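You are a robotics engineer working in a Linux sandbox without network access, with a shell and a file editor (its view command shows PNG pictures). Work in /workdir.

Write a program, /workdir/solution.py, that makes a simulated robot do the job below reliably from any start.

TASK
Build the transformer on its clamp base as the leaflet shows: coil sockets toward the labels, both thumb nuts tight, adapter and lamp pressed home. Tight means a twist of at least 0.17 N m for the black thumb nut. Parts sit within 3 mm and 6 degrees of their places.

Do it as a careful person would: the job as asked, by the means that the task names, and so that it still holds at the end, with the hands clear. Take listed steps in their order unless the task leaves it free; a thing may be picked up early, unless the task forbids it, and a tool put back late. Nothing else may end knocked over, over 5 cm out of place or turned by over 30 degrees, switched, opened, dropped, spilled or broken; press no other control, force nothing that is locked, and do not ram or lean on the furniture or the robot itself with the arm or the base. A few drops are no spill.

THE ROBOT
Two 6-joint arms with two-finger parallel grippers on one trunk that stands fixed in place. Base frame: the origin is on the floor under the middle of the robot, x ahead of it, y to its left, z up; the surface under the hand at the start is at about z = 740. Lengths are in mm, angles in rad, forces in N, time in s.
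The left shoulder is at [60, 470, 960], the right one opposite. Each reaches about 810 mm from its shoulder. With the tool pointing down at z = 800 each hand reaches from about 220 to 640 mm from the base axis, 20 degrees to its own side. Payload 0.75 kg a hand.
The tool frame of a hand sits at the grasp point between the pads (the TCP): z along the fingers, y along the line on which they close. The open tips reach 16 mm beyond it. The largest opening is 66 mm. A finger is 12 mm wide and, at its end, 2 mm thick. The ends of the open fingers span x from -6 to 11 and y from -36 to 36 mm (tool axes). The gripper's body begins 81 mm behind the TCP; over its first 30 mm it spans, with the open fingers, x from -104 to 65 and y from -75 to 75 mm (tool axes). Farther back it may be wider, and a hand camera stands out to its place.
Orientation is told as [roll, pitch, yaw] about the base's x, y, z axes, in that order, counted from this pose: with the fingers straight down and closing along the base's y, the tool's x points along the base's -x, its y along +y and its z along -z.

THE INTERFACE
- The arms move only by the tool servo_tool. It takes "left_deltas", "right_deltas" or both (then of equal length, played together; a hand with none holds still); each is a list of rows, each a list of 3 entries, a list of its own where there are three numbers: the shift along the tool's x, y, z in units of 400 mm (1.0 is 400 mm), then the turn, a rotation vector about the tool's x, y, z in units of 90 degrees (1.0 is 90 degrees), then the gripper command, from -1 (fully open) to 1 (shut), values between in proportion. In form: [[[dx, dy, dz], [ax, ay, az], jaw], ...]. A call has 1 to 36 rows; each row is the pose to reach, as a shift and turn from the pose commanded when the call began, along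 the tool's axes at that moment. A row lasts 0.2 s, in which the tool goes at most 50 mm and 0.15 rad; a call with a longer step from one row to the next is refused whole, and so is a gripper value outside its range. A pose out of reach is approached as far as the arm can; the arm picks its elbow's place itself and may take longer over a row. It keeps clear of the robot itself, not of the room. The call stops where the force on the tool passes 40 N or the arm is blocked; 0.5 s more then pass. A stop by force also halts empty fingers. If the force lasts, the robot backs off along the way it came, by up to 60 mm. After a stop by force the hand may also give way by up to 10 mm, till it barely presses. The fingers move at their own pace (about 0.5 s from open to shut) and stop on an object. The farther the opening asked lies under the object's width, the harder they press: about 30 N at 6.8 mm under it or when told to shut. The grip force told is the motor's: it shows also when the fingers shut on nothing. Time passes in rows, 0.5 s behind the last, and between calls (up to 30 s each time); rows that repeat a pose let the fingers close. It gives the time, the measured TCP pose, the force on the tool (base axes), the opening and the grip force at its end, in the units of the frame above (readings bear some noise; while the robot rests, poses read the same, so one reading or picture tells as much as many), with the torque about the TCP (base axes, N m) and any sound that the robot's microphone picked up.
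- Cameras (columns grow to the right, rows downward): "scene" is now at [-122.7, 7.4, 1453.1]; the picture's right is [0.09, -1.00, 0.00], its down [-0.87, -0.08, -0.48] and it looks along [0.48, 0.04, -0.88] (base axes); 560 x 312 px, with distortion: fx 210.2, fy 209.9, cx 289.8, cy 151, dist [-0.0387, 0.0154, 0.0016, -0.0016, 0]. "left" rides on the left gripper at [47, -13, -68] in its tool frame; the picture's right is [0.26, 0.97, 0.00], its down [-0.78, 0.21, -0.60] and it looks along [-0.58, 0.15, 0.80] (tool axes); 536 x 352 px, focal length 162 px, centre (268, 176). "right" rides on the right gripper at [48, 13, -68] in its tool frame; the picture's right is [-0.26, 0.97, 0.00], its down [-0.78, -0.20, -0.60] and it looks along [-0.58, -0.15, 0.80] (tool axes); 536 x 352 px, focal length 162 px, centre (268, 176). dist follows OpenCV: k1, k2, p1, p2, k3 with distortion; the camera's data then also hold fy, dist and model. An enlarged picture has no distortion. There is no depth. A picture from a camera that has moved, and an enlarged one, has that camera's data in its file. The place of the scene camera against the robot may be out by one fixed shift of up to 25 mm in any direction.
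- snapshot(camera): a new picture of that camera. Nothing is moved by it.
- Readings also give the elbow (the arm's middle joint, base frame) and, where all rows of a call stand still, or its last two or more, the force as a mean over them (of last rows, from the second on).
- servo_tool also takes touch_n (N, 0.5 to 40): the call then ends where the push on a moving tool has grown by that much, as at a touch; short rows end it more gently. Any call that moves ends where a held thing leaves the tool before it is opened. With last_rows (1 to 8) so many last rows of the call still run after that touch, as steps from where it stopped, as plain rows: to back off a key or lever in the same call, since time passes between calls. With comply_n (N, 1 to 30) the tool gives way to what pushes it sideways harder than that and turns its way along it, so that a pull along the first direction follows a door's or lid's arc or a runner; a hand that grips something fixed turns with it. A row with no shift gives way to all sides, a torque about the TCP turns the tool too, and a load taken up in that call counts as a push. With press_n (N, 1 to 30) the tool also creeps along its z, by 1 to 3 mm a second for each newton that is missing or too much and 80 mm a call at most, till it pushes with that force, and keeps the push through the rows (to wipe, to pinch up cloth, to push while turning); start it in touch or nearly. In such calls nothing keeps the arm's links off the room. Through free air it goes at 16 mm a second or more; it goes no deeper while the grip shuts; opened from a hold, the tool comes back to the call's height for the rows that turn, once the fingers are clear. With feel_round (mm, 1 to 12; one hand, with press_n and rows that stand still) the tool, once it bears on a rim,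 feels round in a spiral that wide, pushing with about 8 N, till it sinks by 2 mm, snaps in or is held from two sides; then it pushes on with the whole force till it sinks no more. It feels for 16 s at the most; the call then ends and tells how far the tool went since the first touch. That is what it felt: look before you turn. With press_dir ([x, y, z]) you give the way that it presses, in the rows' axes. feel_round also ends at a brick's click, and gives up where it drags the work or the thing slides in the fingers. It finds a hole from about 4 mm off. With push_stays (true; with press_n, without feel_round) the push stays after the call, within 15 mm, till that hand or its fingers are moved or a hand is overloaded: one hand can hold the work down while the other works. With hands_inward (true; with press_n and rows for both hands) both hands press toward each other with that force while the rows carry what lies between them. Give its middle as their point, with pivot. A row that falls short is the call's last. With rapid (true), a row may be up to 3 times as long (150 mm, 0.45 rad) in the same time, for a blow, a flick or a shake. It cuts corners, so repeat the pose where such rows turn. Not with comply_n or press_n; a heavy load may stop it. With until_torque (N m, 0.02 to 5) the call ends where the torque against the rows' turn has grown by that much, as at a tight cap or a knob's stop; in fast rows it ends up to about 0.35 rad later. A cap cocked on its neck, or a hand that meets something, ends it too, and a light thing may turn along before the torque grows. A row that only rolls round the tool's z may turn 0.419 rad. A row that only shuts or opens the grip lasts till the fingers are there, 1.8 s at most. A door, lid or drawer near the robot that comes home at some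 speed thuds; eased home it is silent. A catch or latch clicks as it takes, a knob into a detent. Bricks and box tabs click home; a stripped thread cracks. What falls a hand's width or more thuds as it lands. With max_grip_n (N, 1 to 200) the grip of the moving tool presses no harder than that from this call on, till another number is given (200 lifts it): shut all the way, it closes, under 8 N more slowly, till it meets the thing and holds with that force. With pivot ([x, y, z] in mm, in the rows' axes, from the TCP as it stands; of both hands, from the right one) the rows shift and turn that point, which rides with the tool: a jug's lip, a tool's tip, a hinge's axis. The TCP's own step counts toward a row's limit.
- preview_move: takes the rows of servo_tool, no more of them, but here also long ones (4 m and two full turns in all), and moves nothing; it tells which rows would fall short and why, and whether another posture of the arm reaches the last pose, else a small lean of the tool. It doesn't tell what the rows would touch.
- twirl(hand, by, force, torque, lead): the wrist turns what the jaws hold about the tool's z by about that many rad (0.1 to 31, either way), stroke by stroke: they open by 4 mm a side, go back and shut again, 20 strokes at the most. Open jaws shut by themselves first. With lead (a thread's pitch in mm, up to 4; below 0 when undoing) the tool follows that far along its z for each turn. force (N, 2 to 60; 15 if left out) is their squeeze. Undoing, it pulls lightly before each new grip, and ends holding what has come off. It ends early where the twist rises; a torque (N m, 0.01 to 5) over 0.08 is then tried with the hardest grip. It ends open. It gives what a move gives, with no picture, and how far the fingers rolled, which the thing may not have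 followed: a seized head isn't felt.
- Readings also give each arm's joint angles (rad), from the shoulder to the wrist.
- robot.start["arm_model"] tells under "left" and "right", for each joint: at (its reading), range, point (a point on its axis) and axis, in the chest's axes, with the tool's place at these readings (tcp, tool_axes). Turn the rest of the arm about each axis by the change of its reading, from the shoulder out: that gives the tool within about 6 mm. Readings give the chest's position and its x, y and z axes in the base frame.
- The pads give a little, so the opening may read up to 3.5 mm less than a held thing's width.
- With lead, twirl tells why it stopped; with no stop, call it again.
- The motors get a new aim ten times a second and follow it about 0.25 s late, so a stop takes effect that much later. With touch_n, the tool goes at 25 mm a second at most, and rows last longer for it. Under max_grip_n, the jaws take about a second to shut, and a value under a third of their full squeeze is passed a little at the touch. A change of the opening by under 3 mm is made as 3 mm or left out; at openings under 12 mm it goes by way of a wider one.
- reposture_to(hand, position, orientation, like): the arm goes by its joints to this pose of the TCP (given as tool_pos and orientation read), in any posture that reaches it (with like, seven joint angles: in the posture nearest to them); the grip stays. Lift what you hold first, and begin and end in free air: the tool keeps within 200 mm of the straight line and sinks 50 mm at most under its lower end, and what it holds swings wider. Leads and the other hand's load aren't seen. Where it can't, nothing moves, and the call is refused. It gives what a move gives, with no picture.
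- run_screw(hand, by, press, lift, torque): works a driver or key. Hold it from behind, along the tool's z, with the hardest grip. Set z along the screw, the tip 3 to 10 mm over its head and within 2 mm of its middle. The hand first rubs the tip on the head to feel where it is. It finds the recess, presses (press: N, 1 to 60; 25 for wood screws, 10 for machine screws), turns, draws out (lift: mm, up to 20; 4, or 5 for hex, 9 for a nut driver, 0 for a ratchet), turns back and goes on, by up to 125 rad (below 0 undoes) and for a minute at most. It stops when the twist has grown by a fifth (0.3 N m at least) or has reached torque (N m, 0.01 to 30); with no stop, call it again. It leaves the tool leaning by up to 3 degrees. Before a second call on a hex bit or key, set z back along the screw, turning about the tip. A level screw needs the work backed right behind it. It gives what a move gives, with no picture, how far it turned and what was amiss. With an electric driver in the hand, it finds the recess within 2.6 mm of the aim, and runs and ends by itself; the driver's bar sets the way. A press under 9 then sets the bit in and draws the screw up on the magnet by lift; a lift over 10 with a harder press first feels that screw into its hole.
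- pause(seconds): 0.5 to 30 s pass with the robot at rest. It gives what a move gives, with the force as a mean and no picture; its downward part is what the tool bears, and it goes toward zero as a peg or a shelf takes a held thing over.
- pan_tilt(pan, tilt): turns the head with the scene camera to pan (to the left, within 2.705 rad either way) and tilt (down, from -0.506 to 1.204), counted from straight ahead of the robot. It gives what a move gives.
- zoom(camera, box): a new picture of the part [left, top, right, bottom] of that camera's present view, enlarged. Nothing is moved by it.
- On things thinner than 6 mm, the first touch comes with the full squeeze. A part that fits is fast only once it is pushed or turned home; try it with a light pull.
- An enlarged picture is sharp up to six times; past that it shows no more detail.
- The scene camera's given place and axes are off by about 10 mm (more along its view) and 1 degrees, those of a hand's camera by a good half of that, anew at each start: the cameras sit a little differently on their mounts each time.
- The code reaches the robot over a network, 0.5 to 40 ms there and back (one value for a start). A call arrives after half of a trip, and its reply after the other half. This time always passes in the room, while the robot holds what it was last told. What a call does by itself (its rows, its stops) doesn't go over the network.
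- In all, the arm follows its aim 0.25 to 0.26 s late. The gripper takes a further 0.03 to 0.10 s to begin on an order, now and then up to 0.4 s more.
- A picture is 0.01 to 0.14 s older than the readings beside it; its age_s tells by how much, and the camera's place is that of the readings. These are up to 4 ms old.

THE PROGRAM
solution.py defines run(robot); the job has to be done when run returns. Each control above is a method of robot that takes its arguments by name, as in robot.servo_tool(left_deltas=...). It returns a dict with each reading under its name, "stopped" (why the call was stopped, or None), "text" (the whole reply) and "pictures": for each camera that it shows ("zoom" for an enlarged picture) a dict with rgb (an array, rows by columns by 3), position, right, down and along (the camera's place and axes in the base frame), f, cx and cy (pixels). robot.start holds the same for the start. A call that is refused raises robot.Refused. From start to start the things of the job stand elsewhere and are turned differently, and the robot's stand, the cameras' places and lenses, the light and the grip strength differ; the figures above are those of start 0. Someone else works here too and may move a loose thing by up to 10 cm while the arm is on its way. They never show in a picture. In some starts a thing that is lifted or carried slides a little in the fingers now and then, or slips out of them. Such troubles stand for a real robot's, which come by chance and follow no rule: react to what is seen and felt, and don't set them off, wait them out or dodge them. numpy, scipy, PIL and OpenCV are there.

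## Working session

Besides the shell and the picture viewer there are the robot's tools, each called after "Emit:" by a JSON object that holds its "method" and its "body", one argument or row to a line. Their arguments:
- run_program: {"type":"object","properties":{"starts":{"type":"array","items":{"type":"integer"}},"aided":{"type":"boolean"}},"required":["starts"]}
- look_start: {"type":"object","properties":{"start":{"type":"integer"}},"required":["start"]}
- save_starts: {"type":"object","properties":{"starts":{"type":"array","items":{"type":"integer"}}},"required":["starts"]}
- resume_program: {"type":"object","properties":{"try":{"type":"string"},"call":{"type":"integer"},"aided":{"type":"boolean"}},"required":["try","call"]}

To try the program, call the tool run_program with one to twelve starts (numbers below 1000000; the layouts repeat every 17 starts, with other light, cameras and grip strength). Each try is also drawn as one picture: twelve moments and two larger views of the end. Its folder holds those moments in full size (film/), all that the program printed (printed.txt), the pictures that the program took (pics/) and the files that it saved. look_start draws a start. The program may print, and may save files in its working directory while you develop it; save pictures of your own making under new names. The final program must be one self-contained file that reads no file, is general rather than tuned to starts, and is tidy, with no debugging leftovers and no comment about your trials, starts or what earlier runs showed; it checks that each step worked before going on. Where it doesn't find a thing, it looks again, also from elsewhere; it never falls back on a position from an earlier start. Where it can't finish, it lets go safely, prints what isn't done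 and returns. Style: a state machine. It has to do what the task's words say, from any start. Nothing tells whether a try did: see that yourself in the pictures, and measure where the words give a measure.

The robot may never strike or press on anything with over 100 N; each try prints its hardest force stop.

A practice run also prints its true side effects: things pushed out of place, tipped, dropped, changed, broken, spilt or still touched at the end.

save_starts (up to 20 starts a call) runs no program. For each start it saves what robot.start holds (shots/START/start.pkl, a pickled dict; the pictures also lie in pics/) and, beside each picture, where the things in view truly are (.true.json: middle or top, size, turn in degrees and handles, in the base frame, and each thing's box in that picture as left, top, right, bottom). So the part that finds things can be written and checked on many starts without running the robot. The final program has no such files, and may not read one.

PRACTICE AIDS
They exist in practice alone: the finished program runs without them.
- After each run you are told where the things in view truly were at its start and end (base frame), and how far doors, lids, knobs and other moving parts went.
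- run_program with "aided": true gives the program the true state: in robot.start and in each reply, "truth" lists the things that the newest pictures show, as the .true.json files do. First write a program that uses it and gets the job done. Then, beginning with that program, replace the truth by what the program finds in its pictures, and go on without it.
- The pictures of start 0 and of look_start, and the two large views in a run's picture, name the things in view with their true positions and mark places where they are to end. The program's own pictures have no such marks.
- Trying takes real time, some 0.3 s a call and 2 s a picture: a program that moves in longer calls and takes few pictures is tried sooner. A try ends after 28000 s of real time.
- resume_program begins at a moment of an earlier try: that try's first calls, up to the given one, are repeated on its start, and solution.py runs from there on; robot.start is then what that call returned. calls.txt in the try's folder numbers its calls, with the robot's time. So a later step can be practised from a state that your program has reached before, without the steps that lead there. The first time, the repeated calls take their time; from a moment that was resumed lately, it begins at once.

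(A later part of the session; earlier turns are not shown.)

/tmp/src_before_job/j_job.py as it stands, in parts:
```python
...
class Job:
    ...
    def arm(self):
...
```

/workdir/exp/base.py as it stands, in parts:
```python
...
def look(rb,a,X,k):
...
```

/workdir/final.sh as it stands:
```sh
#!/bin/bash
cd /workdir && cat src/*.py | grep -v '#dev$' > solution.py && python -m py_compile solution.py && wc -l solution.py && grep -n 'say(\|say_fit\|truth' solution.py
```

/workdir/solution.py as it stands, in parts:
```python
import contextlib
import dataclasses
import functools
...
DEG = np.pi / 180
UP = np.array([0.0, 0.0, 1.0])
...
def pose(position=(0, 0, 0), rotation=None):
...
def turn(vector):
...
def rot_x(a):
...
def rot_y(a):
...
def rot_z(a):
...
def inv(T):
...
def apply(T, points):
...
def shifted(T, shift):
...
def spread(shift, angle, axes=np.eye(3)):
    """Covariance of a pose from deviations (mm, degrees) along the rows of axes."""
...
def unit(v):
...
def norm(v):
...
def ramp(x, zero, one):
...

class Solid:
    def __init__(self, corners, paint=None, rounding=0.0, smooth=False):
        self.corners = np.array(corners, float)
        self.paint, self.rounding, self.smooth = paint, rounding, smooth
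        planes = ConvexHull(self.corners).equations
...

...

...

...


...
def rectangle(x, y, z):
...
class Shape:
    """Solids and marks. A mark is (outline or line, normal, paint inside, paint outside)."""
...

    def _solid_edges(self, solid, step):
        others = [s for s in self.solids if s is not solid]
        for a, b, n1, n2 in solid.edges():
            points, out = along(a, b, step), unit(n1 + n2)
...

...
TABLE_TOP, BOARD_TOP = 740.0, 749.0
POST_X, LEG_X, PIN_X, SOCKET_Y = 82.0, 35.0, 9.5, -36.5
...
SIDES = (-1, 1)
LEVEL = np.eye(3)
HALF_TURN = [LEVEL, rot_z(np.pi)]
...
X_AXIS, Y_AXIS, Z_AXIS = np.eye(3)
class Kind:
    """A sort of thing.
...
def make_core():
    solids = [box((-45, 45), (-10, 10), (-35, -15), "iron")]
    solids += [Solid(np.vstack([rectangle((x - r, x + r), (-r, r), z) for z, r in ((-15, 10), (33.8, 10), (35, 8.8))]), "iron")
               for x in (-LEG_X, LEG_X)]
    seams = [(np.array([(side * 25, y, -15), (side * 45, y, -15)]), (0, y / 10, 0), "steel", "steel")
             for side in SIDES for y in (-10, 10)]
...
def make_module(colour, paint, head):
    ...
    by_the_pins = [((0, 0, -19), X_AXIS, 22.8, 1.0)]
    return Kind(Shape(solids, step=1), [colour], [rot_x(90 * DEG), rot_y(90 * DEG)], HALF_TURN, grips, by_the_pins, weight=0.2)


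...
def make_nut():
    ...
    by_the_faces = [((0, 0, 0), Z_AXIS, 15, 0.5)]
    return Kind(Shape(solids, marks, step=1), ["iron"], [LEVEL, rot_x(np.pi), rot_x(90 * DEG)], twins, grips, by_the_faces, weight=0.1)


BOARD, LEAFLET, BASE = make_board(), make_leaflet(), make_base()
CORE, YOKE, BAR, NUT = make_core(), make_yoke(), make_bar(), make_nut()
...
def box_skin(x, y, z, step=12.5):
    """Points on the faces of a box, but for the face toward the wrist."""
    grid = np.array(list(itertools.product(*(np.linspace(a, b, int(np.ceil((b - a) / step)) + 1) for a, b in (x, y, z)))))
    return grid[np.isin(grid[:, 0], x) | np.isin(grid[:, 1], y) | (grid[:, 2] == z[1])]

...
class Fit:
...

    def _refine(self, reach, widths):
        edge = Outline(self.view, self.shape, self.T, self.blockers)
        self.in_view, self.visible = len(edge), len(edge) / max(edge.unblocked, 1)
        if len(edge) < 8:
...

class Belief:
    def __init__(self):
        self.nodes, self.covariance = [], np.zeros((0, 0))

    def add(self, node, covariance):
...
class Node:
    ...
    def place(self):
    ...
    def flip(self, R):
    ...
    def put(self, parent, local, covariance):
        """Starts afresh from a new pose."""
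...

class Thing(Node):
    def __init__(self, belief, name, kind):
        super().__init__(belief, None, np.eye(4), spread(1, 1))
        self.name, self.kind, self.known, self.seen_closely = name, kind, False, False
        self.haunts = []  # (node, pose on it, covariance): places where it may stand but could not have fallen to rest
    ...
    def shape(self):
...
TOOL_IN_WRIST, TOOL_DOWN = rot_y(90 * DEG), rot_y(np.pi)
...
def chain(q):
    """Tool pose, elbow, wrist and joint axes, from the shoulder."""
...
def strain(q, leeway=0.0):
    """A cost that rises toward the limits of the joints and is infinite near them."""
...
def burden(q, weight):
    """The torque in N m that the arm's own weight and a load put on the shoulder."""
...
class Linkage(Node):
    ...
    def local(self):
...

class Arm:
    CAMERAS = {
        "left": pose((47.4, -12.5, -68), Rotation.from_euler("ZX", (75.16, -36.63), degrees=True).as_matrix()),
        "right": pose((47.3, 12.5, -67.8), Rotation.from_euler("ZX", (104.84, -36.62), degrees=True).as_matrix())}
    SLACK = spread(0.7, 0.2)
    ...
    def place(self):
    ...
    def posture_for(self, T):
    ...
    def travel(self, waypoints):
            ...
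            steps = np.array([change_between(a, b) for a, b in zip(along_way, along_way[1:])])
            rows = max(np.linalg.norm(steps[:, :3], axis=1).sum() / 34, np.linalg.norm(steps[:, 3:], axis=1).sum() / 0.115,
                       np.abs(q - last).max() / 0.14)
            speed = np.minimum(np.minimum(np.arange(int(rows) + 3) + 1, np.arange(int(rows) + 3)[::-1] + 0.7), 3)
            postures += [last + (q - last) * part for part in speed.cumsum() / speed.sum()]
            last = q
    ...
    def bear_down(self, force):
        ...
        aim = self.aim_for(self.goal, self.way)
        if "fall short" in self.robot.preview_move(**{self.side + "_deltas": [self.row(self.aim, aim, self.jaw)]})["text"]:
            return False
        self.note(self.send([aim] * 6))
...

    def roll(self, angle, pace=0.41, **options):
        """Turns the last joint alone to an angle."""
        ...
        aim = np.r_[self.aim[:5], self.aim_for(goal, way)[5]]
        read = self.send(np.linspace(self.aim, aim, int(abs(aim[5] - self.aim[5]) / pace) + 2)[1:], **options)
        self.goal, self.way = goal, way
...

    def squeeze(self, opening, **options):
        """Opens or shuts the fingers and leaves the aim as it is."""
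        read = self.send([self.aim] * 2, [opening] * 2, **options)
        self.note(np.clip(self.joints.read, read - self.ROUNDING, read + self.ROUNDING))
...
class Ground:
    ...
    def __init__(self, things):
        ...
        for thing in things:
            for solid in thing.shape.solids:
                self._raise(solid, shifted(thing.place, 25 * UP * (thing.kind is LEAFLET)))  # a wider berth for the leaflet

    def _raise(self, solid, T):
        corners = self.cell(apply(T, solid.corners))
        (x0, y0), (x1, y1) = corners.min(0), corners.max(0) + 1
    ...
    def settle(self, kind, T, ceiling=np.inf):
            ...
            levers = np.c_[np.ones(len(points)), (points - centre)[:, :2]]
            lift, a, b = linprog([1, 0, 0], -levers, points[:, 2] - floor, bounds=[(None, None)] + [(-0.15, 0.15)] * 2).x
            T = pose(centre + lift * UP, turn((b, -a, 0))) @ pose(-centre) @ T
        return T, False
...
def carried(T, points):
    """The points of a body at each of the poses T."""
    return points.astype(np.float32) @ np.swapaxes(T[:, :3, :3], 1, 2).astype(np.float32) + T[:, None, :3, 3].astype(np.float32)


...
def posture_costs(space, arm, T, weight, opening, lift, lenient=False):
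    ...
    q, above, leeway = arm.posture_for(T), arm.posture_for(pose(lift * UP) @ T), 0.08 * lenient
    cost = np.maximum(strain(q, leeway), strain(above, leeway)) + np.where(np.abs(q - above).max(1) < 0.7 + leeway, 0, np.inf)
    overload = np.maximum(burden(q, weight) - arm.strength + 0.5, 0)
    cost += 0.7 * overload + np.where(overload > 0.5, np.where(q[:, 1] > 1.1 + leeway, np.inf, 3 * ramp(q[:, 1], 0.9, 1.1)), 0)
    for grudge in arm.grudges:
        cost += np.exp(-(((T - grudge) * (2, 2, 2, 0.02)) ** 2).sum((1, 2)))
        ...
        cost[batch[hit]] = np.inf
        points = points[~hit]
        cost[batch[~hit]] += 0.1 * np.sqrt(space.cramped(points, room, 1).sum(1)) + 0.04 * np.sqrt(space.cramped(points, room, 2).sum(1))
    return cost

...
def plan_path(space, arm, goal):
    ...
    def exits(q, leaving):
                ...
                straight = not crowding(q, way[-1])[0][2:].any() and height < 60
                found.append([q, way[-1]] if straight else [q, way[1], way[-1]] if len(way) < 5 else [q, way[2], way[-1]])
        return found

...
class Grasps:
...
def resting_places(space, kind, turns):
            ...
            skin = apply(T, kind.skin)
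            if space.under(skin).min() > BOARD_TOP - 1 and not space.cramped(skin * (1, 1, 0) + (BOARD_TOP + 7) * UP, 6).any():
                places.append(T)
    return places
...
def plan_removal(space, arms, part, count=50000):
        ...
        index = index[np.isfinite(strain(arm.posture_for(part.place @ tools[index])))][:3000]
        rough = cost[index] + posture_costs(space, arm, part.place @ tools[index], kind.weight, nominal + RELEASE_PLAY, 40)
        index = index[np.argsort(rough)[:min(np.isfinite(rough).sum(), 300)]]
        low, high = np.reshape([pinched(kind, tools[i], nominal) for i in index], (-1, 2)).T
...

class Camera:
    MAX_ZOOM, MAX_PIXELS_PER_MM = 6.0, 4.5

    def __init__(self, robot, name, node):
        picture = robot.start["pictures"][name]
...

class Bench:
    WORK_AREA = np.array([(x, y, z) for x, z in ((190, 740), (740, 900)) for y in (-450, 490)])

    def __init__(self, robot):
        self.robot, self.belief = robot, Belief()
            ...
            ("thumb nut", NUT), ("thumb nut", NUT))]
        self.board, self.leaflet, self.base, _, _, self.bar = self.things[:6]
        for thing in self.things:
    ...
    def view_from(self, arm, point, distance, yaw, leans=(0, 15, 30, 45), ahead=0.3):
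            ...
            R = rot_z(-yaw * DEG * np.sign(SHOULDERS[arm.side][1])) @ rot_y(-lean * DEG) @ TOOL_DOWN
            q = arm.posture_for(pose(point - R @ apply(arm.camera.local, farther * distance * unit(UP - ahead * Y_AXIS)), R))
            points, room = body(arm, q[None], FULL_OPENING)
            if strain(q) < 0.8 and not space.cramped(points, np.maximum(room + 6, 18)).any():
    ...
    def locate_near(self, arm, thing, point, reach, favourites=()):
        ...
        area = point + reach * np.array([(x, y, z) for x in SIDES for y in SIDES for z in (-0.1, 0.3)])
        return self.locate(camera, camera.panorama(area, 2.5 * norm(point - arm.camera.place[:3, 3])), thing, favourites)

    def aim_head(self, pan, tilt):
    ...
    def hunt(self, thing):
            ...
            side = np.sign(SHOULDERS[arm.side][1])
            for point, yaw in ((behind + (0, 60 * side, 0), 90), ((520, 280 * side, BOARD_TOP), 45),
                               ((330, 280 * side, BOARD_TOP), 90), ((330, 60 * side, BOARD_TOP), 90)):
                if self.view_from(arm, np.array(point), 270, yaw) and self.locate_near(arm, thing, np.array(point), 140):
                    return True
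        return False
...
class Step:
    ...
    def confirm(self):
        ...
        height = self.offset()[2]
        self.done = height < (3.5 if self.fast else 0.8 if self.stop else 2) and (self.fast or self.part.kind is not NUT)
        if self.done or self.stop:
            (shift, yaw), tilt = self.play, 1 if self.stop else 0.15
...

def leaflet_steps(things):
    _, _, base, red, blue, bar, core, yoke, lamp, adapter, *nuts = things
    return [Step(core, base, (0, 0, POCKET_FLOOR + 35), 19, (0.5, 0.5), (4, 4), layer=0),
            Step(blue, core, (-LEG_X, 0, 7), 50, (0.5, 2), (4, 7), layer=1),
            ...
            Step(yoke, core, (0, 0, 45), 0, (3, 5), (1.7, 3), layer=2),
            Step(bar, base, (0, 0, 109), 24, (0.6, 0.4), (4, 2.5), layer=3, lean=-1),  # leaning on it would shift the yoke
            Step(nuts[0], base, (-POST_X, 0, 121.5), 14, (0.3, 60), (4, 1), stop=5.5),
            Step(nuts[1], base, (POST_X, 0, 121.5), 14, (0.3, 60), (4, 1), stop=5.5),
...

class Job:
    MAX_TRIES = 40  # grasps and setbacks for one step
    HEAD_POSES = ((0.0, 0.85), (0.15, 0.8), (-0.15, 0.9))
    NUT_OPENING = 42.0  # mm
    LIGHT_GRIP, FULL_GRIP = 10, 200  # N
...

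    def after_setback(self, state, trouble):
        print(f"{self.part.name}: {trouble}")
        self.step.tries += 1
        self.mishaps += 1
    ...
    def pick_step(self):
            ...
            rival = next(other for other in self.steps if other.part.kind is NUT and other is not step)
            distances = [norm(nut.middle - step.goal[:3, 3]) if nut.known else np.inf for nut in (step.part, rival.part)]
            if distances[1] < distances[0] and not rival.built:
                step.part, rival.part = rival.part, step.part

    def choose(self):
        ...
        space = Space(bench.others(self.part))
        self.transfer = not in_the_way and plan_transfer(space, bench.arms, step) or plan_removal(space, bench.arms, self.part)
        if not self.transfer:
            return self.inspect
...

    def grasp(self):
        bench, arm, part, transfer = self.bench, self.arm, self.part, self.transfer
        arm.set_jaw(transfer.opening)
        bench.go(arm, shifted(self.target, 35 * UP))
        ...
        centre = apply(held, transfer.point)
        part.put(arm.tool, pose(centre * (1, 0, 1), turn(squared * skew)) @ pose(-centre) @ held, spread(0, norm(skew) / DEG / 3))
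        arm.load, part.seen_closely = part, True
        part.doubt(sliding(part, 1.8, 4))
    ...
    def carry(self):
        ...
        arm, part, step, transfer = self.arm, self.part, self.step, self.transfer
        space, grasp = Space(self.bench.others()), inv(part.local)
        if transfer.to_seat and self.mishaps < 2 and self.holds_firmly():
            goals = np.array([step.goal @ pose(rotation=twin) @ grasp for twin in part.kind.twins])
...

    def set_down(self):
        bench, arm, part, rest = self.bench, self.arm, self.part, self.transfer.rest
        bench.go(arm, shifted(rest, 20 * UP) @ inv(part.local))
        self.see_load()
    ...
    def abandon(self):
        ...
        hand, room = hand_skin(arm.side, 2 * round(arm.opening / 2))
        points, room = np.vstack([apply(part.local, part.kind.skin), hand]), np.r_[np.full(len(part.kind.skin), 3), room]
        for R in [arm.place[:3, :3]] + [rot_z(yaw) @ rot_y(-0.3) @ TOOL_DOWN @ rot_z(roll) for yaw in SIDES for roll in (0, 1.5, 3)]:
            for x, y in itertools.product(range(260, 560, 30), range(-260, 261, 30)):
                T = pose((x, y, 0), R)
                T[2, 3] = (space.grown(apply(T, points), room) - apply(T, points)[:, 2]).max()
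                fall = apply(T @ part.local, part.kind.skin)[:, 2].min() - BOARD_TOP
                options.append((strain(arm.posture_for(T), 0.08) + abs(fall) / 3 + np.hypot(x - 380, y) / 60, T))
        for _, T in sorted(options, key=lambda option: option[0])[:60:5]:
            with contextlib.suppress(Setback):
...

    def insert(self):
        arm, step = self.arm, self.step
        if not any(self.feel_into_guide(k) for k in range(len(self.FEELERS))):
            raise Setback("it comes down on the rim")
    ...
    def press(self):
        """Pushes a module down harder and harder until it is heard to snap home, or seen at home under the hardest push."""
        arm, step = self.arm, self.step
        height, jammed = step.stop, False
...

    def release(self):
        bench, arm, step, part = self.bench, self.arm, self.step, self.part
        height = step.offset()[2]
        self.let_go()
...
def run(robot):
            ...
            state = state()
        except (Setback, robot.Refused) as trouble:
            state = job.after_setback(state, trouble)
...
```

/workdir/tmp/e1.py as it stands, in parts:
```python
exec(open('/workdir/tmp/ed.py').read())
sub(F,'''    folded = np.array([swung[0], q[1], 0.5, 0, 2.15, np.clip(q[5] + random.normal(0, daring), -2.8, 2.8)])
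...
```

```bash
cd /workdir && cat src/h_search.py
```

```text
# ---------------------------------------------------------------------------
# Finding a thing anywhere in a view
# ---------------------------------------------------------------------------

@functools.lru_cache
def lying_turns(kind):
    """The different turns in which a thing can lie, each with a cost for being unusual."""
    turns = {}
    for (rank, rest), yaw in itertools.product(enumerate(kind.rests), range(0, 360, 3 if kind is BAR else 10)):
        R = rot_z(yaw * DEG) @ rest
        turns.setdefault(max(tuple((R @ twin).round(2).ravel() + 0.0) for twin in kind.twins), (R, 0.06 * min(rank, 2)))
    return list(turns.values())


def fill(image, pixels, value):
    hull = cv2.convexHull((pixels.clip(-2e4, 2e4) * 16).astype(np.int32))
    cv2.fillConvexPoly(image, hull, value, cv2.LINE_8, 4)


class Search:
    """Matches a kind's silhouettes to the colours that nothing known explains, then fits its edges.

    With on_things, the coloured faces of the known things count as a ground on which it may lie."""

    def __init__(self, view, eye, kind, ground, blockers, on_things=False):
        self.view, self.eye, self.kind, self.ground, self.blockers = view, eye, kind, ground, blockers
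        wood, mat = view.paint("wood"), view.paint("mat")
        self.unexplained, backdrop = np.ones_like(mat), np.zeros_like(mat)
        for shape, place, _ in blockers:
            for solid in shape.solids:
                seen, coloured = apply(place, solid.corners), on_things and solid.paint in ("navy", "red", "blue")
                if seen[:, 2].max() > 10:
                    fill(backdrop if coloured else self.unexplained, view.project(seen), int(coloured))
        self.unexplained = cv2.erode(self.unexplained, np.ones((3, 3), np.uint8))
        if on_things:
            backdrop *= np.max([view.paint(name) for name in {"slate", "red", "blue"} - set(kind.colours)], 0)
        bare = mat if kind is BOARD else np.max([wood, mat, backdrop], 0)
        colour = np.max([view.paint(name) for name in kind.colours], 0) * (1 - backdrop)
        self.merits = cv2.merge([1.5 * colour - 0.5 - 0.5 * bare, 0.6 - 1.2 * bare, -colour]) * self.unexplained[..., None]
        self.colour = colour * self.unexplained * self._table(np.maximum(wood, mat))

    @staticmethod
    def _table(bare):
        """Which pixels lie within the outline of the mat and the board."""
        count, labels, stats, _ = cv2.connectedComponentsWithStats((cv2.blur(bare, (9, 9)) > 0.6).astype(np.uint8))
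        table = np.zeros_like(bare)
        if count > 1:
            large = 1 + np.flatnonzero(stats[1:, 4] > 0.1 * stats[1:, 4].max())
            fill(table, np.argwhere(np.isin(labels, large))[:, ::-1], 1)
        return table

    def point(self, pixel, height):
        """Where the line of sight through a pixel reaches a height."""
        ray = self.eye[:3, :3] @ self.view.rays(pixel)
        return self.eye[:3, 3] + ray * (height - self.eye[2, 3]) / min(ray[2], -0.05)

    def pixels_per_mm(self, point):
        return self.view.f / norm(point - self.eye[:3, 3])

    def seeds(self, count):
        """Pixels in the middle of patches of the right colour and about the right size."""
        height = BOARD_TOP + np.ptp(self.kind.shape.corners, axis=0).min() / 2
        size = np.sqrt(np.sort(np.ptp(self.kind.shape.corners, axis=0))[1:].prod())
        shrink = max(size * self.pixels_per_mm(self.point(self.view.size / 2, height)) / 16, 1)
        small = cv2.resize(self.colour, None, fx=1 / shrink, fy=1 / shrink, interpolation=cv2.INTER_AREA)
        blurred = [cv2.GaussianBlur(small, (0, 0), sigma, borderType=cv2.BORDER_CONSTANT) for sigma in (4, 12)]
        response, found = blurred[0] - 0.8 * blurred[1], []
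        while len(found) < count and response.max() > 0.05:
            cell = np.unravel_index(response.argmax(), response.shape)[::-1]
            cv2.circle(response, cell, 11, 0, -1)
            pixel = (np.array(cell) + 0.5) * shrink - 0.5
            x, y, _ = self.point(pixel, height)
            if 170 < x < (1100 if self.kind is LEAFLET else 780) and abs(y) < 500:
                found.append(pixel)
        return found

    def lying(self, pixel, R, floor):
        """The pose with the turn R whose middle is seen at the pixel."""
        middle = R @ self.kind.shape.middle
        return pose(self.point(pixel, floor + middle[2] - (self.kind.skin @ R[2]).min()) - middle, R)

    def match(self, poses, reach):
        """For poses near each other: their best merits, and where their middles are then seen."""
        shape, back = self.kind.shape, inv(self.eye)
        middle = apply(poses[0], shape.middle)
        scale = min(30 / (shape.radius * self.pixels_per_mm(middle)), 1)
        half, reach = 44, int(30 * reach)
        centre = self.view.project(apply(back, middle))
        levels = int(np.log2(1 / scale))
        merits = self.merits[::2 ** levels, ::2 ** levels]
        warp = np.c_[scale * 2 ** levels * np.eye(2), half + reach - scale * centre]
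        patch = cv2.warpAffine(merits, warp, (2 * (half + reach) + 1,) * 2)
        for T in poses:
            seen = back @ T
            origin = self.view.project(apply(seen, shape.middle))
            stamp = np.zeros((2 * half + 1, 2 * half + 1, 3), np.float32)

            def draw(corners, weights):
                fill(stamp, (self.view.project(apply(seen, corners)) - origin) * scale + half, weights)

            for solid in sorted(shape.solids, key=lambda s: -norm(apply(seen, s.middle))):
                draw(solid.corners, (0, 1, 0) if solid.paint in ("steel", "bulb") else (1, 0, 0))
            whole = stamp.sum(2)
            stamp[..., 2] = cv2.dilate(whole, np.ones((7, 7), np.uint8)) - whole
            for outline, normal, paint, _ in shape.marks:
                if paint == "sheen" and normal @ T[2, :3] > 0.5:
                    stamp[..., 1] = 0  # the other faces mirror the ground
                    draw(outline, (1, 0, 0))
            _, merit, _, at = cv2.minMaxLoc(cv2.matchTemplate(patch, stamp, cv2.TM_CCORR))
            yield merit / max(stamp[..., :2].sum(), 1), centre + (np.array(at) - reach) / scale

    def rest(self, pixel, R, ceiling=np.inf):
        """Where a thing seen at the pixel with about the turn R rests, and how well that is known."""
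        T = self.lying(pixel, R, BOARD_TOP if np.isinf(ceiling) else ceiling)
        for _ in range(3):
            T, flat = self.ground.settle(self.kind, pose(T[:3, 3], R), ceiling)
            middle = apply(T, self.kind.shape.middle)
            T = shifted(T, self.point(pixel, middle[2]) - middle)
        size = max(self.kind.shape.radius / 40, 1)
        height, tilt = (0.3 / size, 0.4 / size ** 2) if flat else (1.5, 4)
        return T, spread((2.5 * size, 2.5 * size, height), (tilt, tilt, 8), T)

    def rests(self, pixel, R):
        """The same for each of the levels that pass closely under the line of sight."""
        line = np.array([self.point(pixel, height) for height in np.arange(TABLE_TOP, TABLE_TOP + 160, 2)])
        floors = self.ground.under(line)
        levels, counts = np.unique(floors[np.abs(line[:, 2] - floors - 18) < 14].round(1), return_counts=True)
        found = [self.rest(pixel, R)]
        for level in levels[counts > 2][:3]:
            T, covariance = self.rest(pixel, R, level)
            if not any(same_place(self.kind, T, other, 5, 6) for other, _ in found):
                found.append((T, covariance))
        return found

    def leaning(self, T):
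        """Poses that look much like T, but with one side propped up."""
        shape = self.kind.shape
        pixel = self.view.project(apply(inv(self.eye) @ T, shape.middle))
        floor = apply(T, self.kind.skin)[:, 2].min()
        level = np.argsort(np.abs(T[2, :3]))[:2]
        widths = np.ptp(shape.corners, axis=0)[level[::-1]]
        for (axis, width), lift in itertools.product(zip(level, widths), (-18, -9, 9, 18)):
            R = T[:3, :3] @ turn(LEVEL[axis] * np.arcsin(np.clip(lift / width, -0.65, 0.65)))
            tilts = np.full(3, 3.0)
            tilts[level] = 200 / widths
            yield self.lying(pixel, R, max(floor, TABLE_TOP)), spread(3.5, tilts)

    def best(self, camera_doubt, favourites, decoys, riders):
        """The best (rating, pose, covariance, fit) of all.

        favourites: (pose, covariance) to try as well.  decoys: points where the thing was looked for in vain.
        riders: (shape, pose on the thing) of what is built on it."""
        def rated(T, covariance, cost):
            seen, covariance = inv(self.eye) @ T, covariance + spread((10 * (self.kind is BAR), 0, 0), 0)
            across = adjoint(inv(seen))
            blockers = self.blockers + [(shape, seen @ place, 3) for shape, place in riders]
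            fit = Fit(self.view, self.kind.shape, seen, covariance + across @ camera_doubt @ across.T, blockers)
            if fit.count <= 12:
                return 0, None, None, None
            merit, _ = next(self.match([self.eye @ fit.T], 0))
            return merit + fit.support * min(fit.visible + 0.4, 1) - cost, T, covariance, fit

        def suspicion(pixel):
            return 0.35 * sum(norm(self.point(pixel, decoy[2]) - decoy) < 15 for decoy in decoys)

        turns, guesses = lying_turns(self.kind), []
        for seed in self.seeds(6 + len(decoys)):
            floor = float(self.ground.under(self.point(seed, BOARD_TOP)))
            matches = self.match([self.lying(seed, R, min(floor, BOARD_TOP)) for R, _ in turns], 0.8)
            guesses += [(merit, pixel, R, cost + suspicion(pixel)) for (merit, pixel), (R, cost) in zip(matches, turns)]
        guesses.sort(key=lambda guess: guess[3] - guess[0])
        results, taken = [rated(T, covariance, -0.15) for T, covariance in favourites], []
        for merit, pixel, R, cost in guesses:
            if merit - cost < max(guesses[0][0] - guesses[0][3] - 0.25, 0.1) or len(taken) >= 6:
                break
            T = self.lying(pixel, R, BOARD_TOP)
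            if not any(same_place(self.kind, T, other, 0.6 * self.kind.shape.radius, 35) for other in taken):
                taken.append(T)
                results += [rated(*rest, cost) for rest in self.rests(pixel, R)]
        results = [max([(0, None, None, None)] + results, key=lambda result: result[0])]
        rating, _, _, fit = results[0]
        if self.kind.grips and rating > 0.3 and fit.support < 0.45:
            cost = 0.12 + suspicion(self.view.project(apply(fit.T, self.kind.shape.middle)))
            results += [rated(*lean, cost) for lean in self.leaning(self.eye @ fit.T)]
        return max(results, key=lambda result: result[0] + 0.5 * (result[3].support if result[3] else 0))


def mismatch(kind, T, goal):
    """By how many mm and degrees the pose T misses goal, or a twin of goal."""
    angle = min(norm(turn_of(T[:3, :3].T @ goal[:3, :3] @ twin)) for twin in kind.twins)
    return norm(apply(T, kind.shape.middle) - apply(goal, kind.shape.middle)), angle / DEG


def same_place(kind, T, other, distance, angle):
    return bool((np.array(mismatch(kind, T, other)) < (distance, angle)).all())
```

```bash
cd /workdir && ./final.sh; awk 'length>125{print FILENAME": "FNR": "length}' src/*.py | wc -l; grep -v '#dev$' -n src/*.py | awk -F: '{l=$0; sub(/^[^:]*:[^:]*:/,"",l); if (length(l)>120) print $1":"$2":"length(l)}' | tr '\n' ' '; python - <<'E'
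import ast,re,collections
s=open('/workdir/solution.py').read(); t=ast.parse(s)
words=collections.Counter(re.findall(r'[A-Za-z_]\w*',s))
names=set()
for n in ast.walk(t):
    if isinstance(n,(ast.FunctionDef,ast.ClassDef)): names.add(n.name)
    if isinstance(n,ast.Name) and isinstance(n.ctx,ast.Store): names.add(n.id)
    if isinstance(n,ast.Attribute) and isinstance(n.ctx,ast.Store): names.add(n.attr)
    if isinstance(n,ast.arg): names.add(n.arg)
print('\nonce:',[n for n in names if words[n]==1])
loads={n.attr for n in ast.walk(t) if isinstance(n,ast.Attribute) and isinstance(n.ctx,ast.Load)}
print('attr never read:',{n.attr for n in ast.walk(t) if isinstance(n,ast.Attribute) and isinstance(n.ctx,ast.Store)}-loads)
for f in ast.walk(t):
    if isinstance(f,ast.FunctionDef):
        st={n.id for n in ast.walk(f) if isinstance(n,ast.Name) and isinstance(n.ctx,ast.Store)}|{a.arg for a in f.args.args}
        ld={n.id for n in ast.walk(f) if isinstance(n,ast.Name) and isinstance(n.ctx,ast.Load)}
        if st-ld-{'_','self'}: print(f.name,st-ld-{'_','self'})
print('no docstring:',[f.name for f in ast.walk(t) if isinstance(f,(ast.FunctionDef,ast.ClassDef)) and not ast.get_docstring(f) and f.end_lineno-f.lineno>7 and f.name!='__init__'])
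E
```

```text
2624 solution.py
17
src/b_parts.py:59:127 src/b_parts.py:108:127 src/b_parts.py:127:135 src/b_parts.py:173:122 src/e_arm.py:313:123 src/e_arm.py:336:123 src/f_plan.py:20:124 src/f_plan.py:48:121 src/f_plan.py:80:128 src/f_plan.py:95:126 src/f_plan.py:97:127 src/f_plan.py:106:137 src/f_plan.py:170:122 src/f_plan.py:295:127 src/f_plan.py:356:123 src/h_search.py:41:123 src/i_bench.py:69:125 src/i_bench.py:193:121 src/i_bench.py:219:121 src/j_job.py:53:121 src/j_job.py:77:123 src/j_job.py:196:121 src/j_job.py:221:127 src/j_job.py:297:130 src/j_job.py:340:125 src/j_job.py:350:143 src/j_job.py:352:135 src/j_job.py:378:121 src/j_job.py:379:133 src/j_job.py:472:124 
once: ['__len__']
attr never read: {'bar'}
carry {'now'}
no docstring: ['Solid', 'make_base', 'make_core', 'make_bar', 'make_coil', 'Belief', 'Thing', 'Arm', 'Camera', 'Bench', 'leaflet_steps', 'Job', '_solid_edges', '_refine', '_raise', 'after_setback', 'grasp', 'set_down', 'insert', 'release', 'rated']
```

```bash
cd /workdir && cat > tmp/e2.py <<'E'
exec(open('/workdir/tmp/ed.py').read())
sub(A,'''import contextlib
''','''"""Builds the transformer on its clamp base as the leaflet shows.

The parts are found by fitting models of their edges to the cameras' pictures. One Kalman filter holds the poses
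of the arms, the cameras and the parts, so that each picture also corrects the arms' own errors. A planner picks
the hand and the grasp, and sets a part down on the way if no single grasp can bring it to its seat.

The class Job at the end is the state machine. For each step of the leaflet it goes through

    search, check, choose -> approach, grasp, carry -> align, insert or land, press -> release -> check

with run_down and tighten for a nut. A state that fails raises a Setback, which leads to recover and a fresh look.
Lengths are in mm, angles in rad and forces in N unless said otherwise.
"""

import contextlib
''')
sub(A,'''class Solid:
''','''class Solid:
    """The convex hull of some corners. A smooth one stands for a round thing and shows no creases."""

''')
sub(A,'''    def _solid_edges(self, solid, step):
''','''    def _solid_edges(self, solid, step):
        """Points along the edges of one solid, but for those that the others cover."""
''')
sub(B,'''    solids += [Solid(np.vstack([rectangle((x - r, x + r), (-r, r), z) for z, r in ((-15, 10), (33.8, 10), (35, 8.8))]), "iron")
               for x in (-LEG_X, LEG_X)]
''','''    leg = np.vstack([rectangle((-r, r), (-r, r), z) for z, r in ((-15, 10), (33.8, 10), (35, 8.8))])
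    solids += [Solid(leg + side * LEG_X * X_AXIS, "iron") for side in SIDES]
''')
sub(B,'''    return Kind(Shape(solids, step=1), [colour], [rot_x(90 * DEG), rot_y(90 * DEG)], HALF_TURN, grips, by_the_pins, weight=0.2)
''','''    rests = [rot_x(90 * DEG), rot_y(90 * DEG)]
    return Kind(Shape(solids, step=1), [colour], rests, HALF_TURN, grips, by_the_pins, weight=0.2)
''')
sub(B,'''    return Kind(Shape(solids, marks, step=1), ["iron"], [LEVEL, rot_x(np.pi), rot_x(90 * DEG)], twins, grips, by_the_faces, weight=0.1)
''','''    rests = [LEVEL, rot_x(np.pi), rot_x(90 * DEG)]
    return Kind(Shape(solids, marks, step=1), ["iron"], rests, twins, grips, by_the_faces, weight=0.1)
''')
sub(B,'''    grid = np.array(list(itertools.product(*(np.linspace(a, b, int(np.ceil((b - a) / step)) + 1) for a, b in (x, y, z)))))
''','''    ticks = [np.linspace(a, b, int(np.ceil((b - a) / step)) + 1) for a, b in (x, y, z)]
    grid = np.array(list(itertools.product(*ticks)))
''')
sub(C,'''    def _refine(self, reach, widths):
''','''    def _refine(self, reach, widths):
        """Draws the edges toward the steps in tone near them; returns whether enough of them are in view."""
''')
sub(D,'''class Belief:
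''','''class Belief:
    """The joint covariance of all the nodes."""

''')
sub(D,'''class Thing(Node):
''','''class Thing(Node):
    """An object on the table. It hangs on a hand while it is held, and on its holder once it is built in."""

''')
sub(E,'''class Arm:
''','''class Arm:
    """One arm. Its aim is what the servo is told, and its goal the joint readings which that is meant to give."""

''')
sub(E,'''            rows = max(np.linalg.norm(steps[:, :3], axis=1).sum() / 34, np.linalg.norm(steps[:, 3:], axis=1).sum() / 0.115,
                       np.abs(q - last).max() / 0.14)
            speed = np.minimum(np.minimum(np.arange(int(rows) + 3) + 1, np.arange(int(rows) + 3)[::-1] + 0.7), 3)
''','''            distance, angle = np.linalg.norm(steps.reshape(-1, 2, 3), axis=2).sum(0)
            rows = np.arange(int(max(distance / 34, angle / 0.115, np.abs(q - last).max() / 0.14)) + 3)
            speed = np.minimum(np.minimum(rows + 1, rows[::-1] + 0.7), 3)
''')
sub(E,'''        if "fall short" in self.robot.preview_move(**{self.side + "_deltas": [self.row(self.aim, aim, self.jaw)]})["text"]:
''','''        preview = self.robot.preview_move(**{self.side + "_deltas": [self.row(self.aim, aim, self.jaw)]})
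        if "fall short" in preview["text"]:
''')
sub(E,'''    def roll(self, angle, pace=0.41, **options):''','''    def roll(self, angle):''')
sub(E,'''int(abs(aim[5] - self.aim[5]) / pace) + 2)[1:], **options)''','''int(abs(aim[5] - self.aim[5]) / 0.41) + 2)[1:])''')
sub(E,'''    def squeeze(self, opening, **options):''','''    def squeeze(self, opening):''')
sub(E,'''[opening] * 2, **options)''','''[opening] * 2)''')
sub(F,'''            for solid in thing.shape.solids:
                self._raise(solid, shifted(thing.place, 25 * UP * (thing.kind is LEAFLET)))  # a wider berth for the leaflet

    def _raise(self, solid, T):
''','''            berth = 25 if thing.kind is LEAFLET else 0
            for solid in thing.shape.solids:
                self._raise(solid, shifted(thing.place, berth * UP))

    def _raise(self, solid, T):
        """Raises the heights to the top of a solid at the pose T."""
''')
sub(F,'''            lift, a, b = linprog([1, 0, 0], -levers, points[:, 2] - floor, bounds=[(None, None)] + [(-0.15, 0.15)] * 2).x
''','''            bounds = [(None, None), (-0.15, 0.15), (-0.15, 0.15)]
            lift, a, b = linprog([1, 0, 0], -levers, points[:, 2] - floor, bounds=bounds).x
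''')
sub(F,'''    return points.astype(np.float32) @ np.swapaxes(T[:, :3, :3], 1, 2).astype(np.float32) + T[:, None, :3, 3].astype(np.float32)
''','''    T = T.astype(np.float32)
    return points.astype(np.float32) @ np.swapaxes(T[:, :3, :3], 1, 2) + T[:, None, :3, 3]
''')
sub(F,'''    cost = np.maximum(strain(q, leeway), strain(above, leeway)) + np.where(np.abs(q - above).max(1) < 0.7 + leeway, 0, np.inf)
    overload = np.maximum(burden(q, weight) - arm.strength + 0.5, 0)
    cost += 0.7 * overload + np.where(overload > 0.5, np.where(q[:, 1] > 1.1 + leeway, np.inf, 3 * ramp(q[:, 1], 0.9, 1.1)), 0)
''','''    smooth = np.abs(q - above).max(1) < 0.7 + leeway
    cost = np.where(smooth, np.maximum(strain(q, leeway), strain(above, leeway)), np.inf)
    overload = np.maximum(burden(q, weight) - arm.strength + 0.5, 0)
    stooping = np.where(q[:, 1] > 1.1 + leeway, np.inf, 3 * ramp(q[:, 1], 0.9, 1.1))
    cost += 0.7 * overload + np.where(overload > 0.5, stooping, 0)
''')
sub(F,'''        points = points[~hit]
        cost[batch[~hit]] += 0.1 * np.sqrt(space.cramped(points, room, 1).sum(1)) + 0.04 * np.sqrt(space.cramped(points, room, 2).sum(1))
''','''        for wider, price in ((1, 0.1), (2, 0.04)):
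            cost[batch[~hit]] += price * np.sqrt(space.cramped(points[~hit], room, wider).sum(1))
''')
sub(F,'''                found.append([q, way[-1]] if straight else [q, way[1], way[-1]] if len(way) < 5 else [q, way[2], way[-1]])
''','''                found.append([q, way[-1]] if straight else [q, way[1 if len(way) < 5 else 2], way[-1]])
''')
sub(F,'''            if space.under(skin).min() > BOARD_TOP - 1 and not space.cramped(skin * (1, 1, 0) + (BOARD_TOP + 7) * UP, 6).any():
''','''            footprint = skin * (1, 1, 0) + (BOARD_TOP + 7) * UP
            if space.under(skin).min() > BOARD_TOP - 1 and not space.cramped(footprint, 6).any():
''')
sub(F,'''        rough = cost[index] + posture_costs(space, arm, part.place @ tools[index], kind.weight, nominal + RELEASE_PLAY, 40)
''','''        rough = posture_costs(space, arm, part.place @ tools[index], kind.weight, nominal + RELEASE_PLAY, 40)
        rough += cost[index]
''')
sub(G,'''class Camera:
''','''class Camera:
    """One camera; its node tells where it is believed to be."""

''')
sub(H,'''        self.merits = cv2.merge([1.5 * colour - 0.5 - 0.5 * bare, 0.6 - 1.2 * bare, -colour]) * self.unexplained[..., None]
''','''        painted, shiny, beside = 1.5 * colour - 0.5 - 0.5 * bare, 0.6 - 1.2 * bare, -colour
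        self.merits = cv2.merge([painted, shiny, beside]) * self.unexplained[..., None]
''')
sub(I,'''class Bench:
''','''class Bench:
    """Moves the arms among the things, and keeps the belief in step with what the cameras show."""

''')
sub(I,'''self.board, self.leaflet, self.base, _, _, self.bar = self.things[:6]''','''self.board, self.leaflet, self.base = self.things[:3]''')
sub(I,'''            q = arm.posture_for(pose(point - R @ apply(arm.camera.local, farther * distance * unit(UP - ahead * Y_AXIS)), R))
''','''            spot = apply(arm.camera.local, farther * distance * unit(UP - ahead * Y_AXIS))
            q = arm.posture_for(pose(point - R @ spot, R))
''')
sub(I,'''        return self.locate(camera, camera.panorama(area, 2.5 * norm(point - arm.camera.place[:3, 3])), thing, favourites)
''','''        view = camera.panorama(area, 2.5 * norm(point - arm.camera.place[:3, 3]))
        return self.locate(camera, view, thing, favourites)
''')
sub(I,'''            for point, yaw in ((behind + (0, 60 * side, 0), 90), ((520, 280 * side, BOARD_TOP), 45),
                               ((330, 280 * side, BOARD_TOP), 90), ((330, 60 * side, BOARD_TOP), 90)):
                if self.view_from(arm, np.array(point), 270, yaw) and self.locate_near(arm, thing, np.array(point), 140):
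''','''            points = np.array([behind + (0, 60 * side, 0), (520, 280 * side, BOARD_TOP),
                               (330, 280 * side, BOARD_TOP), (330, 60 * side, BOARD_TOP)])
            for point, yaw in zip(points, (90, 45, 90, 90)):
                if self.view_from(arm, point, 270, yaw) and self.locate_near(arm, thing, point, 140):
''')
sub(J,'''        self.done = height < (3.5 if self.fast else 0.8 if self.stop else 2) and (self.fast or self.part.kind is not NUT)
''','''        if self.fast:
            self.done = height < 3.5
        else:
            self.done = height < (0.8 if self.stop else 2) and self.part.kind is not NUT
''')
sub(J,'''def leaflet_steps(things):
''','''def leaflet_steps(things):
    """The steps in the leaflet's order. The bar is let go without leaning, which would shift the yoke under it."""
''')
sub(J,'''layer=3, lean=-1),  # leaning on it would shift the yoke
''','''layer=3, lean=-1),
''')
sub(J,'''class Job:
''','''class Job:
    """Works through the steps; step, arm and transfer tell what is being done just now."""

''')
sub(J,'''    def after_setback(self, state, trouble):
''','''    def after_setback(self, state, trouble):
        """The state that follows one which has failed."""
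''')
sub(J,'''            distances = [norm(nut.middle - step.goal[:3, 3]) if nut.known else np.inf for nut in (step.part, rival.part)]
            if distances[1] < distances[0] and not rival.built:
''','''            own, other = (norm(s.part.middle - step.goal[:3, 3]) if s.part.known else np.inf for s in (step, rival))
            if other < own and not rival.built:
''')
sub(J,'''        self.transfer = not in_the_way and plan_transfer(space, bench.arms, step) or plan_removal(space, bench.arms, self.part)
''','''        toward_seat = None if in_the_way else plan_transfer(space, bench.arms, step)
        self.transfer = toward_seat or plan_removal(space, bench.arms, self.part)
''')
sub(J,'''    def grasp(self):
''','''    def grasp(self):
        """Steers the open fingers around the part by sight, shuts them and lifts it."""
''')
sub(J,'''        part.put(arm.tool, pose(centre * (1, 0, 1), turn(squared * skew)) @ pose(-centre) @ held, spread(0, norm(skew) / DEG / 3))
''','''        settled = pose(centre * (1, 0, 1), turn(squared * skew)) @ pose(-centre) @ held
        part.put(arm.tool, settled, spread(0, norm(skew) / DEG / 3))
''')
between(J,'''        space, grasp = Space(self.bench.others()), inv(part.local)
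''','''    def set_down(self):''','''        space = Space(self.bench.others())

        def costs_at(places, lift):
            tools = np.array(places) @ inv(part.local)
            return posture_costs(space, arm, tools, arm.weight, transfer.span + RELEASE_PLAY, lift, lenient=True)

        if transfer.to_seat and self.mishaps < 2 and self.holds_firmly():
            goals = np.array([step.goal @ pose(rotation=twin) for twin in part.kind.twins])
            costs = costs_at(goals, step.depth + 14) + step.awkwardness(goals @ inv(part.local))
            if np.isfinite(costs.min()):
                twin = part.kind.twins[costs.argmin()]
                part.flip(twin.T)
                transfer.grasp, transfer.point = pose(rotation=twin) @ transfer.grasp, twin @ transfer.point
                return self.align
        usual, *unusual = (nearest_twin(part.kind, R, TOOL_DOWN @ part.local[:3, :3]) for R in part.kind.rests)
        toppling = [rot_x(angle * DEG) for angle in (50, 130, 230, 310) if part.kind is BAR]  # it then falls flat
        planned = [] if transfer.rest is None else [transfer.rest]
        spares = (resting_places(space, part.kind, turns) for turns in ([usual], toppling, unusual) if turns)
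        for places in filter(None, itertools.chain([planned], spares)):
            costs = costs_at(places, 30)
            if np.isfinite(costs.min()):
                transfer.to_seat, transfer.rest = False, places[costs.argmin()]
                return self.set_down
        return self.abandon

''')
sub(J,'''    def set_down(self):
''','''    def set_down(self):
        """Puts the part on a free patch of the board, to be taken anew."""
''')
sub(J,'''        for R in [arm.place[:3, :3]] + [rot_z(yaw) @ rot_y(-0.3) @ TOOL_DOWN @ rot_z(roll) for yaw in SIDES for roll in (0, 1.5, 3)]:
            for x, y in itertools.product(range(260, 560, 30), range(-260, 261, 30)):
                T = pose((x, y, 0), R)
                T[2, 3] = (space.grown(apply(T, points), room) - apply(T, points)[:, 2]).max()
                fall = apply(T @ part.local, part.kind.skin)[:, 2].min() - BOARD_TOP
                options.append((strain(arm.posture_for(T), 0.08) + abs(fall) / 3 + np.hypot(x - 380, y) / 60, T))
''','''        turns = [rot_z(yaw) @ rot_y(-0.3) @ TOOL_DOWN @ rot_z(roll) for yaw in SIDES for roll in (0, 1.5, 3)]
        for R, x, y in itertools.product([arm.place[:3, :3], *turns], range(260, 560, 30), range(-260, 261, 30)):
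            T = pose((x, y, 0), R)
            T[2, 3] = (space.grown(apply(T, points), room) - apply(T, points)[:, 2]).max()
            fall = apply(T @ part.local, part.kind.skin)[:, 2].min() - BOARD_TOP
            options.append((strain(arm.posture_for(T), 0.08) + abs(fall) / 3 + np.hypot(x - 380, y) / 60, T))
''')
sub(J,'''        points, room = np.vstack([apply(part.local, part.kind.skin), hand]), np.r_[np.full(len(part.kind.skin), 3), room]
''','''        points = np.vstack([hand, apply(part.local, part.kind.skin)])
        room = np.r_[room, np.full(len(part.kind.skin), 3)]
''')
sub(J,'''    def insert(self):
''','''    def insert(self):
        """Lowers the part along its guide as far as it goes without force."""
''')
sub(J,'''        """Pushes a module down harder and harder until it is heard to snap home, or seen at home under the hardest push."""
''','''        """Pushes a module down harder and harder, until it is heard to snap home or the hardest push is reached."""
''')
sub(J,'''    def release(self):
''','''    def release(self):
        """Lets go of the part at its seat and looks how it has settled."""
''')
sub(J,'''        except (Setback, robot.Refused) as trouble:''','''        except (Setback, robot.Refused, np.linalg.LinAlgError) as trouble:''')
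E
python tmp/e2.py && grep -n "\.roll(\|\.squeeze(" src/*.py | cut -c1-120; ./final.sh; awk 'length>120{print FNR": "length}' solution.py; cat tmp/ed.py; sed -n '/    def carry/,/    def set_down/p' solution.py | tail -12
```

```text
src/a_geom.py:187:            for a, b in zip(outline if len(outline) > 2 else outline[:1], np.roll(outline, -1, 0)):
src/b_parts.py:188:                ring = np.vstack([ring, (ring + np.roll(ring, 1, 0))[1:] / 2])
src/j_job.py:547:            self.arm.squeeze(self.NUT_OPENING)
src/j_job.py:553:        self.arm.roll(roll)
src/j_job.py:575:            arm.squeeze(self.NUT_OPENING)
src/j_job.py:576:            arm.roll(-2)
src/j_job.py:584:            arm.roll(-1.3)
src/j_job.py:592:            arm.squeeze(self.NUT_OPENING)
src/j_job.py:621:            arm.squeeze(min(arm.opening + GRASP_PLAY, FULL_OPENING))
2686 solution.py
def sub(f, a, b, n=1):
    f='/workdir/src/'+f if '/' not in f else f
    s=open(f).read(); assert s.count(a)>=1, (f,a); assert n!=1 or s.count(a)==1, (f,a,s.count(a)); open(f,'w').write(s.replace(a,b))
def between(f, a, b, new):
    f='/workdir/src/'+f if '/' not in f else f
    s=open(f).read(); i=s.index(a); j=s.index(b,i) if b else len(s); open(f,'w').write(s[:i]+new+s[j:])
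A,B,C,D,E,F,G,H,I,J='a_geom.py b_parts.py c_vision.py d_belief.py e_arm.py f_plan.py g_eyes.py h_search.py i_bench.py j_job.py'.split()
        usual, *unusual = (nearest_twin(part.kind, R, TOOL_DOWN @ part.local[:3, :3]) for R in part.kind.rests)
        toppling = [rot_x(angle * DEG) for angle in (50, 130, 230, 310) if part.kind is BAR]  # it then falls flat
        planned = [] if transfer.rest is None else [transfer.rest]
        spares = (resting_places(space, part.kind, turns) for turns in ([usual], toppling, unusual) if turns)
        for places in filter(None, itertools.chain([planned], spares)):
            costs = costs_at(places, 30)
            if np.isfinite(costs.min()):
                transfer.to_seat, transfer.rest = False, places[costs.argmin()]
                return self.set_down
        return self.abandon

    def set_down(self):
```

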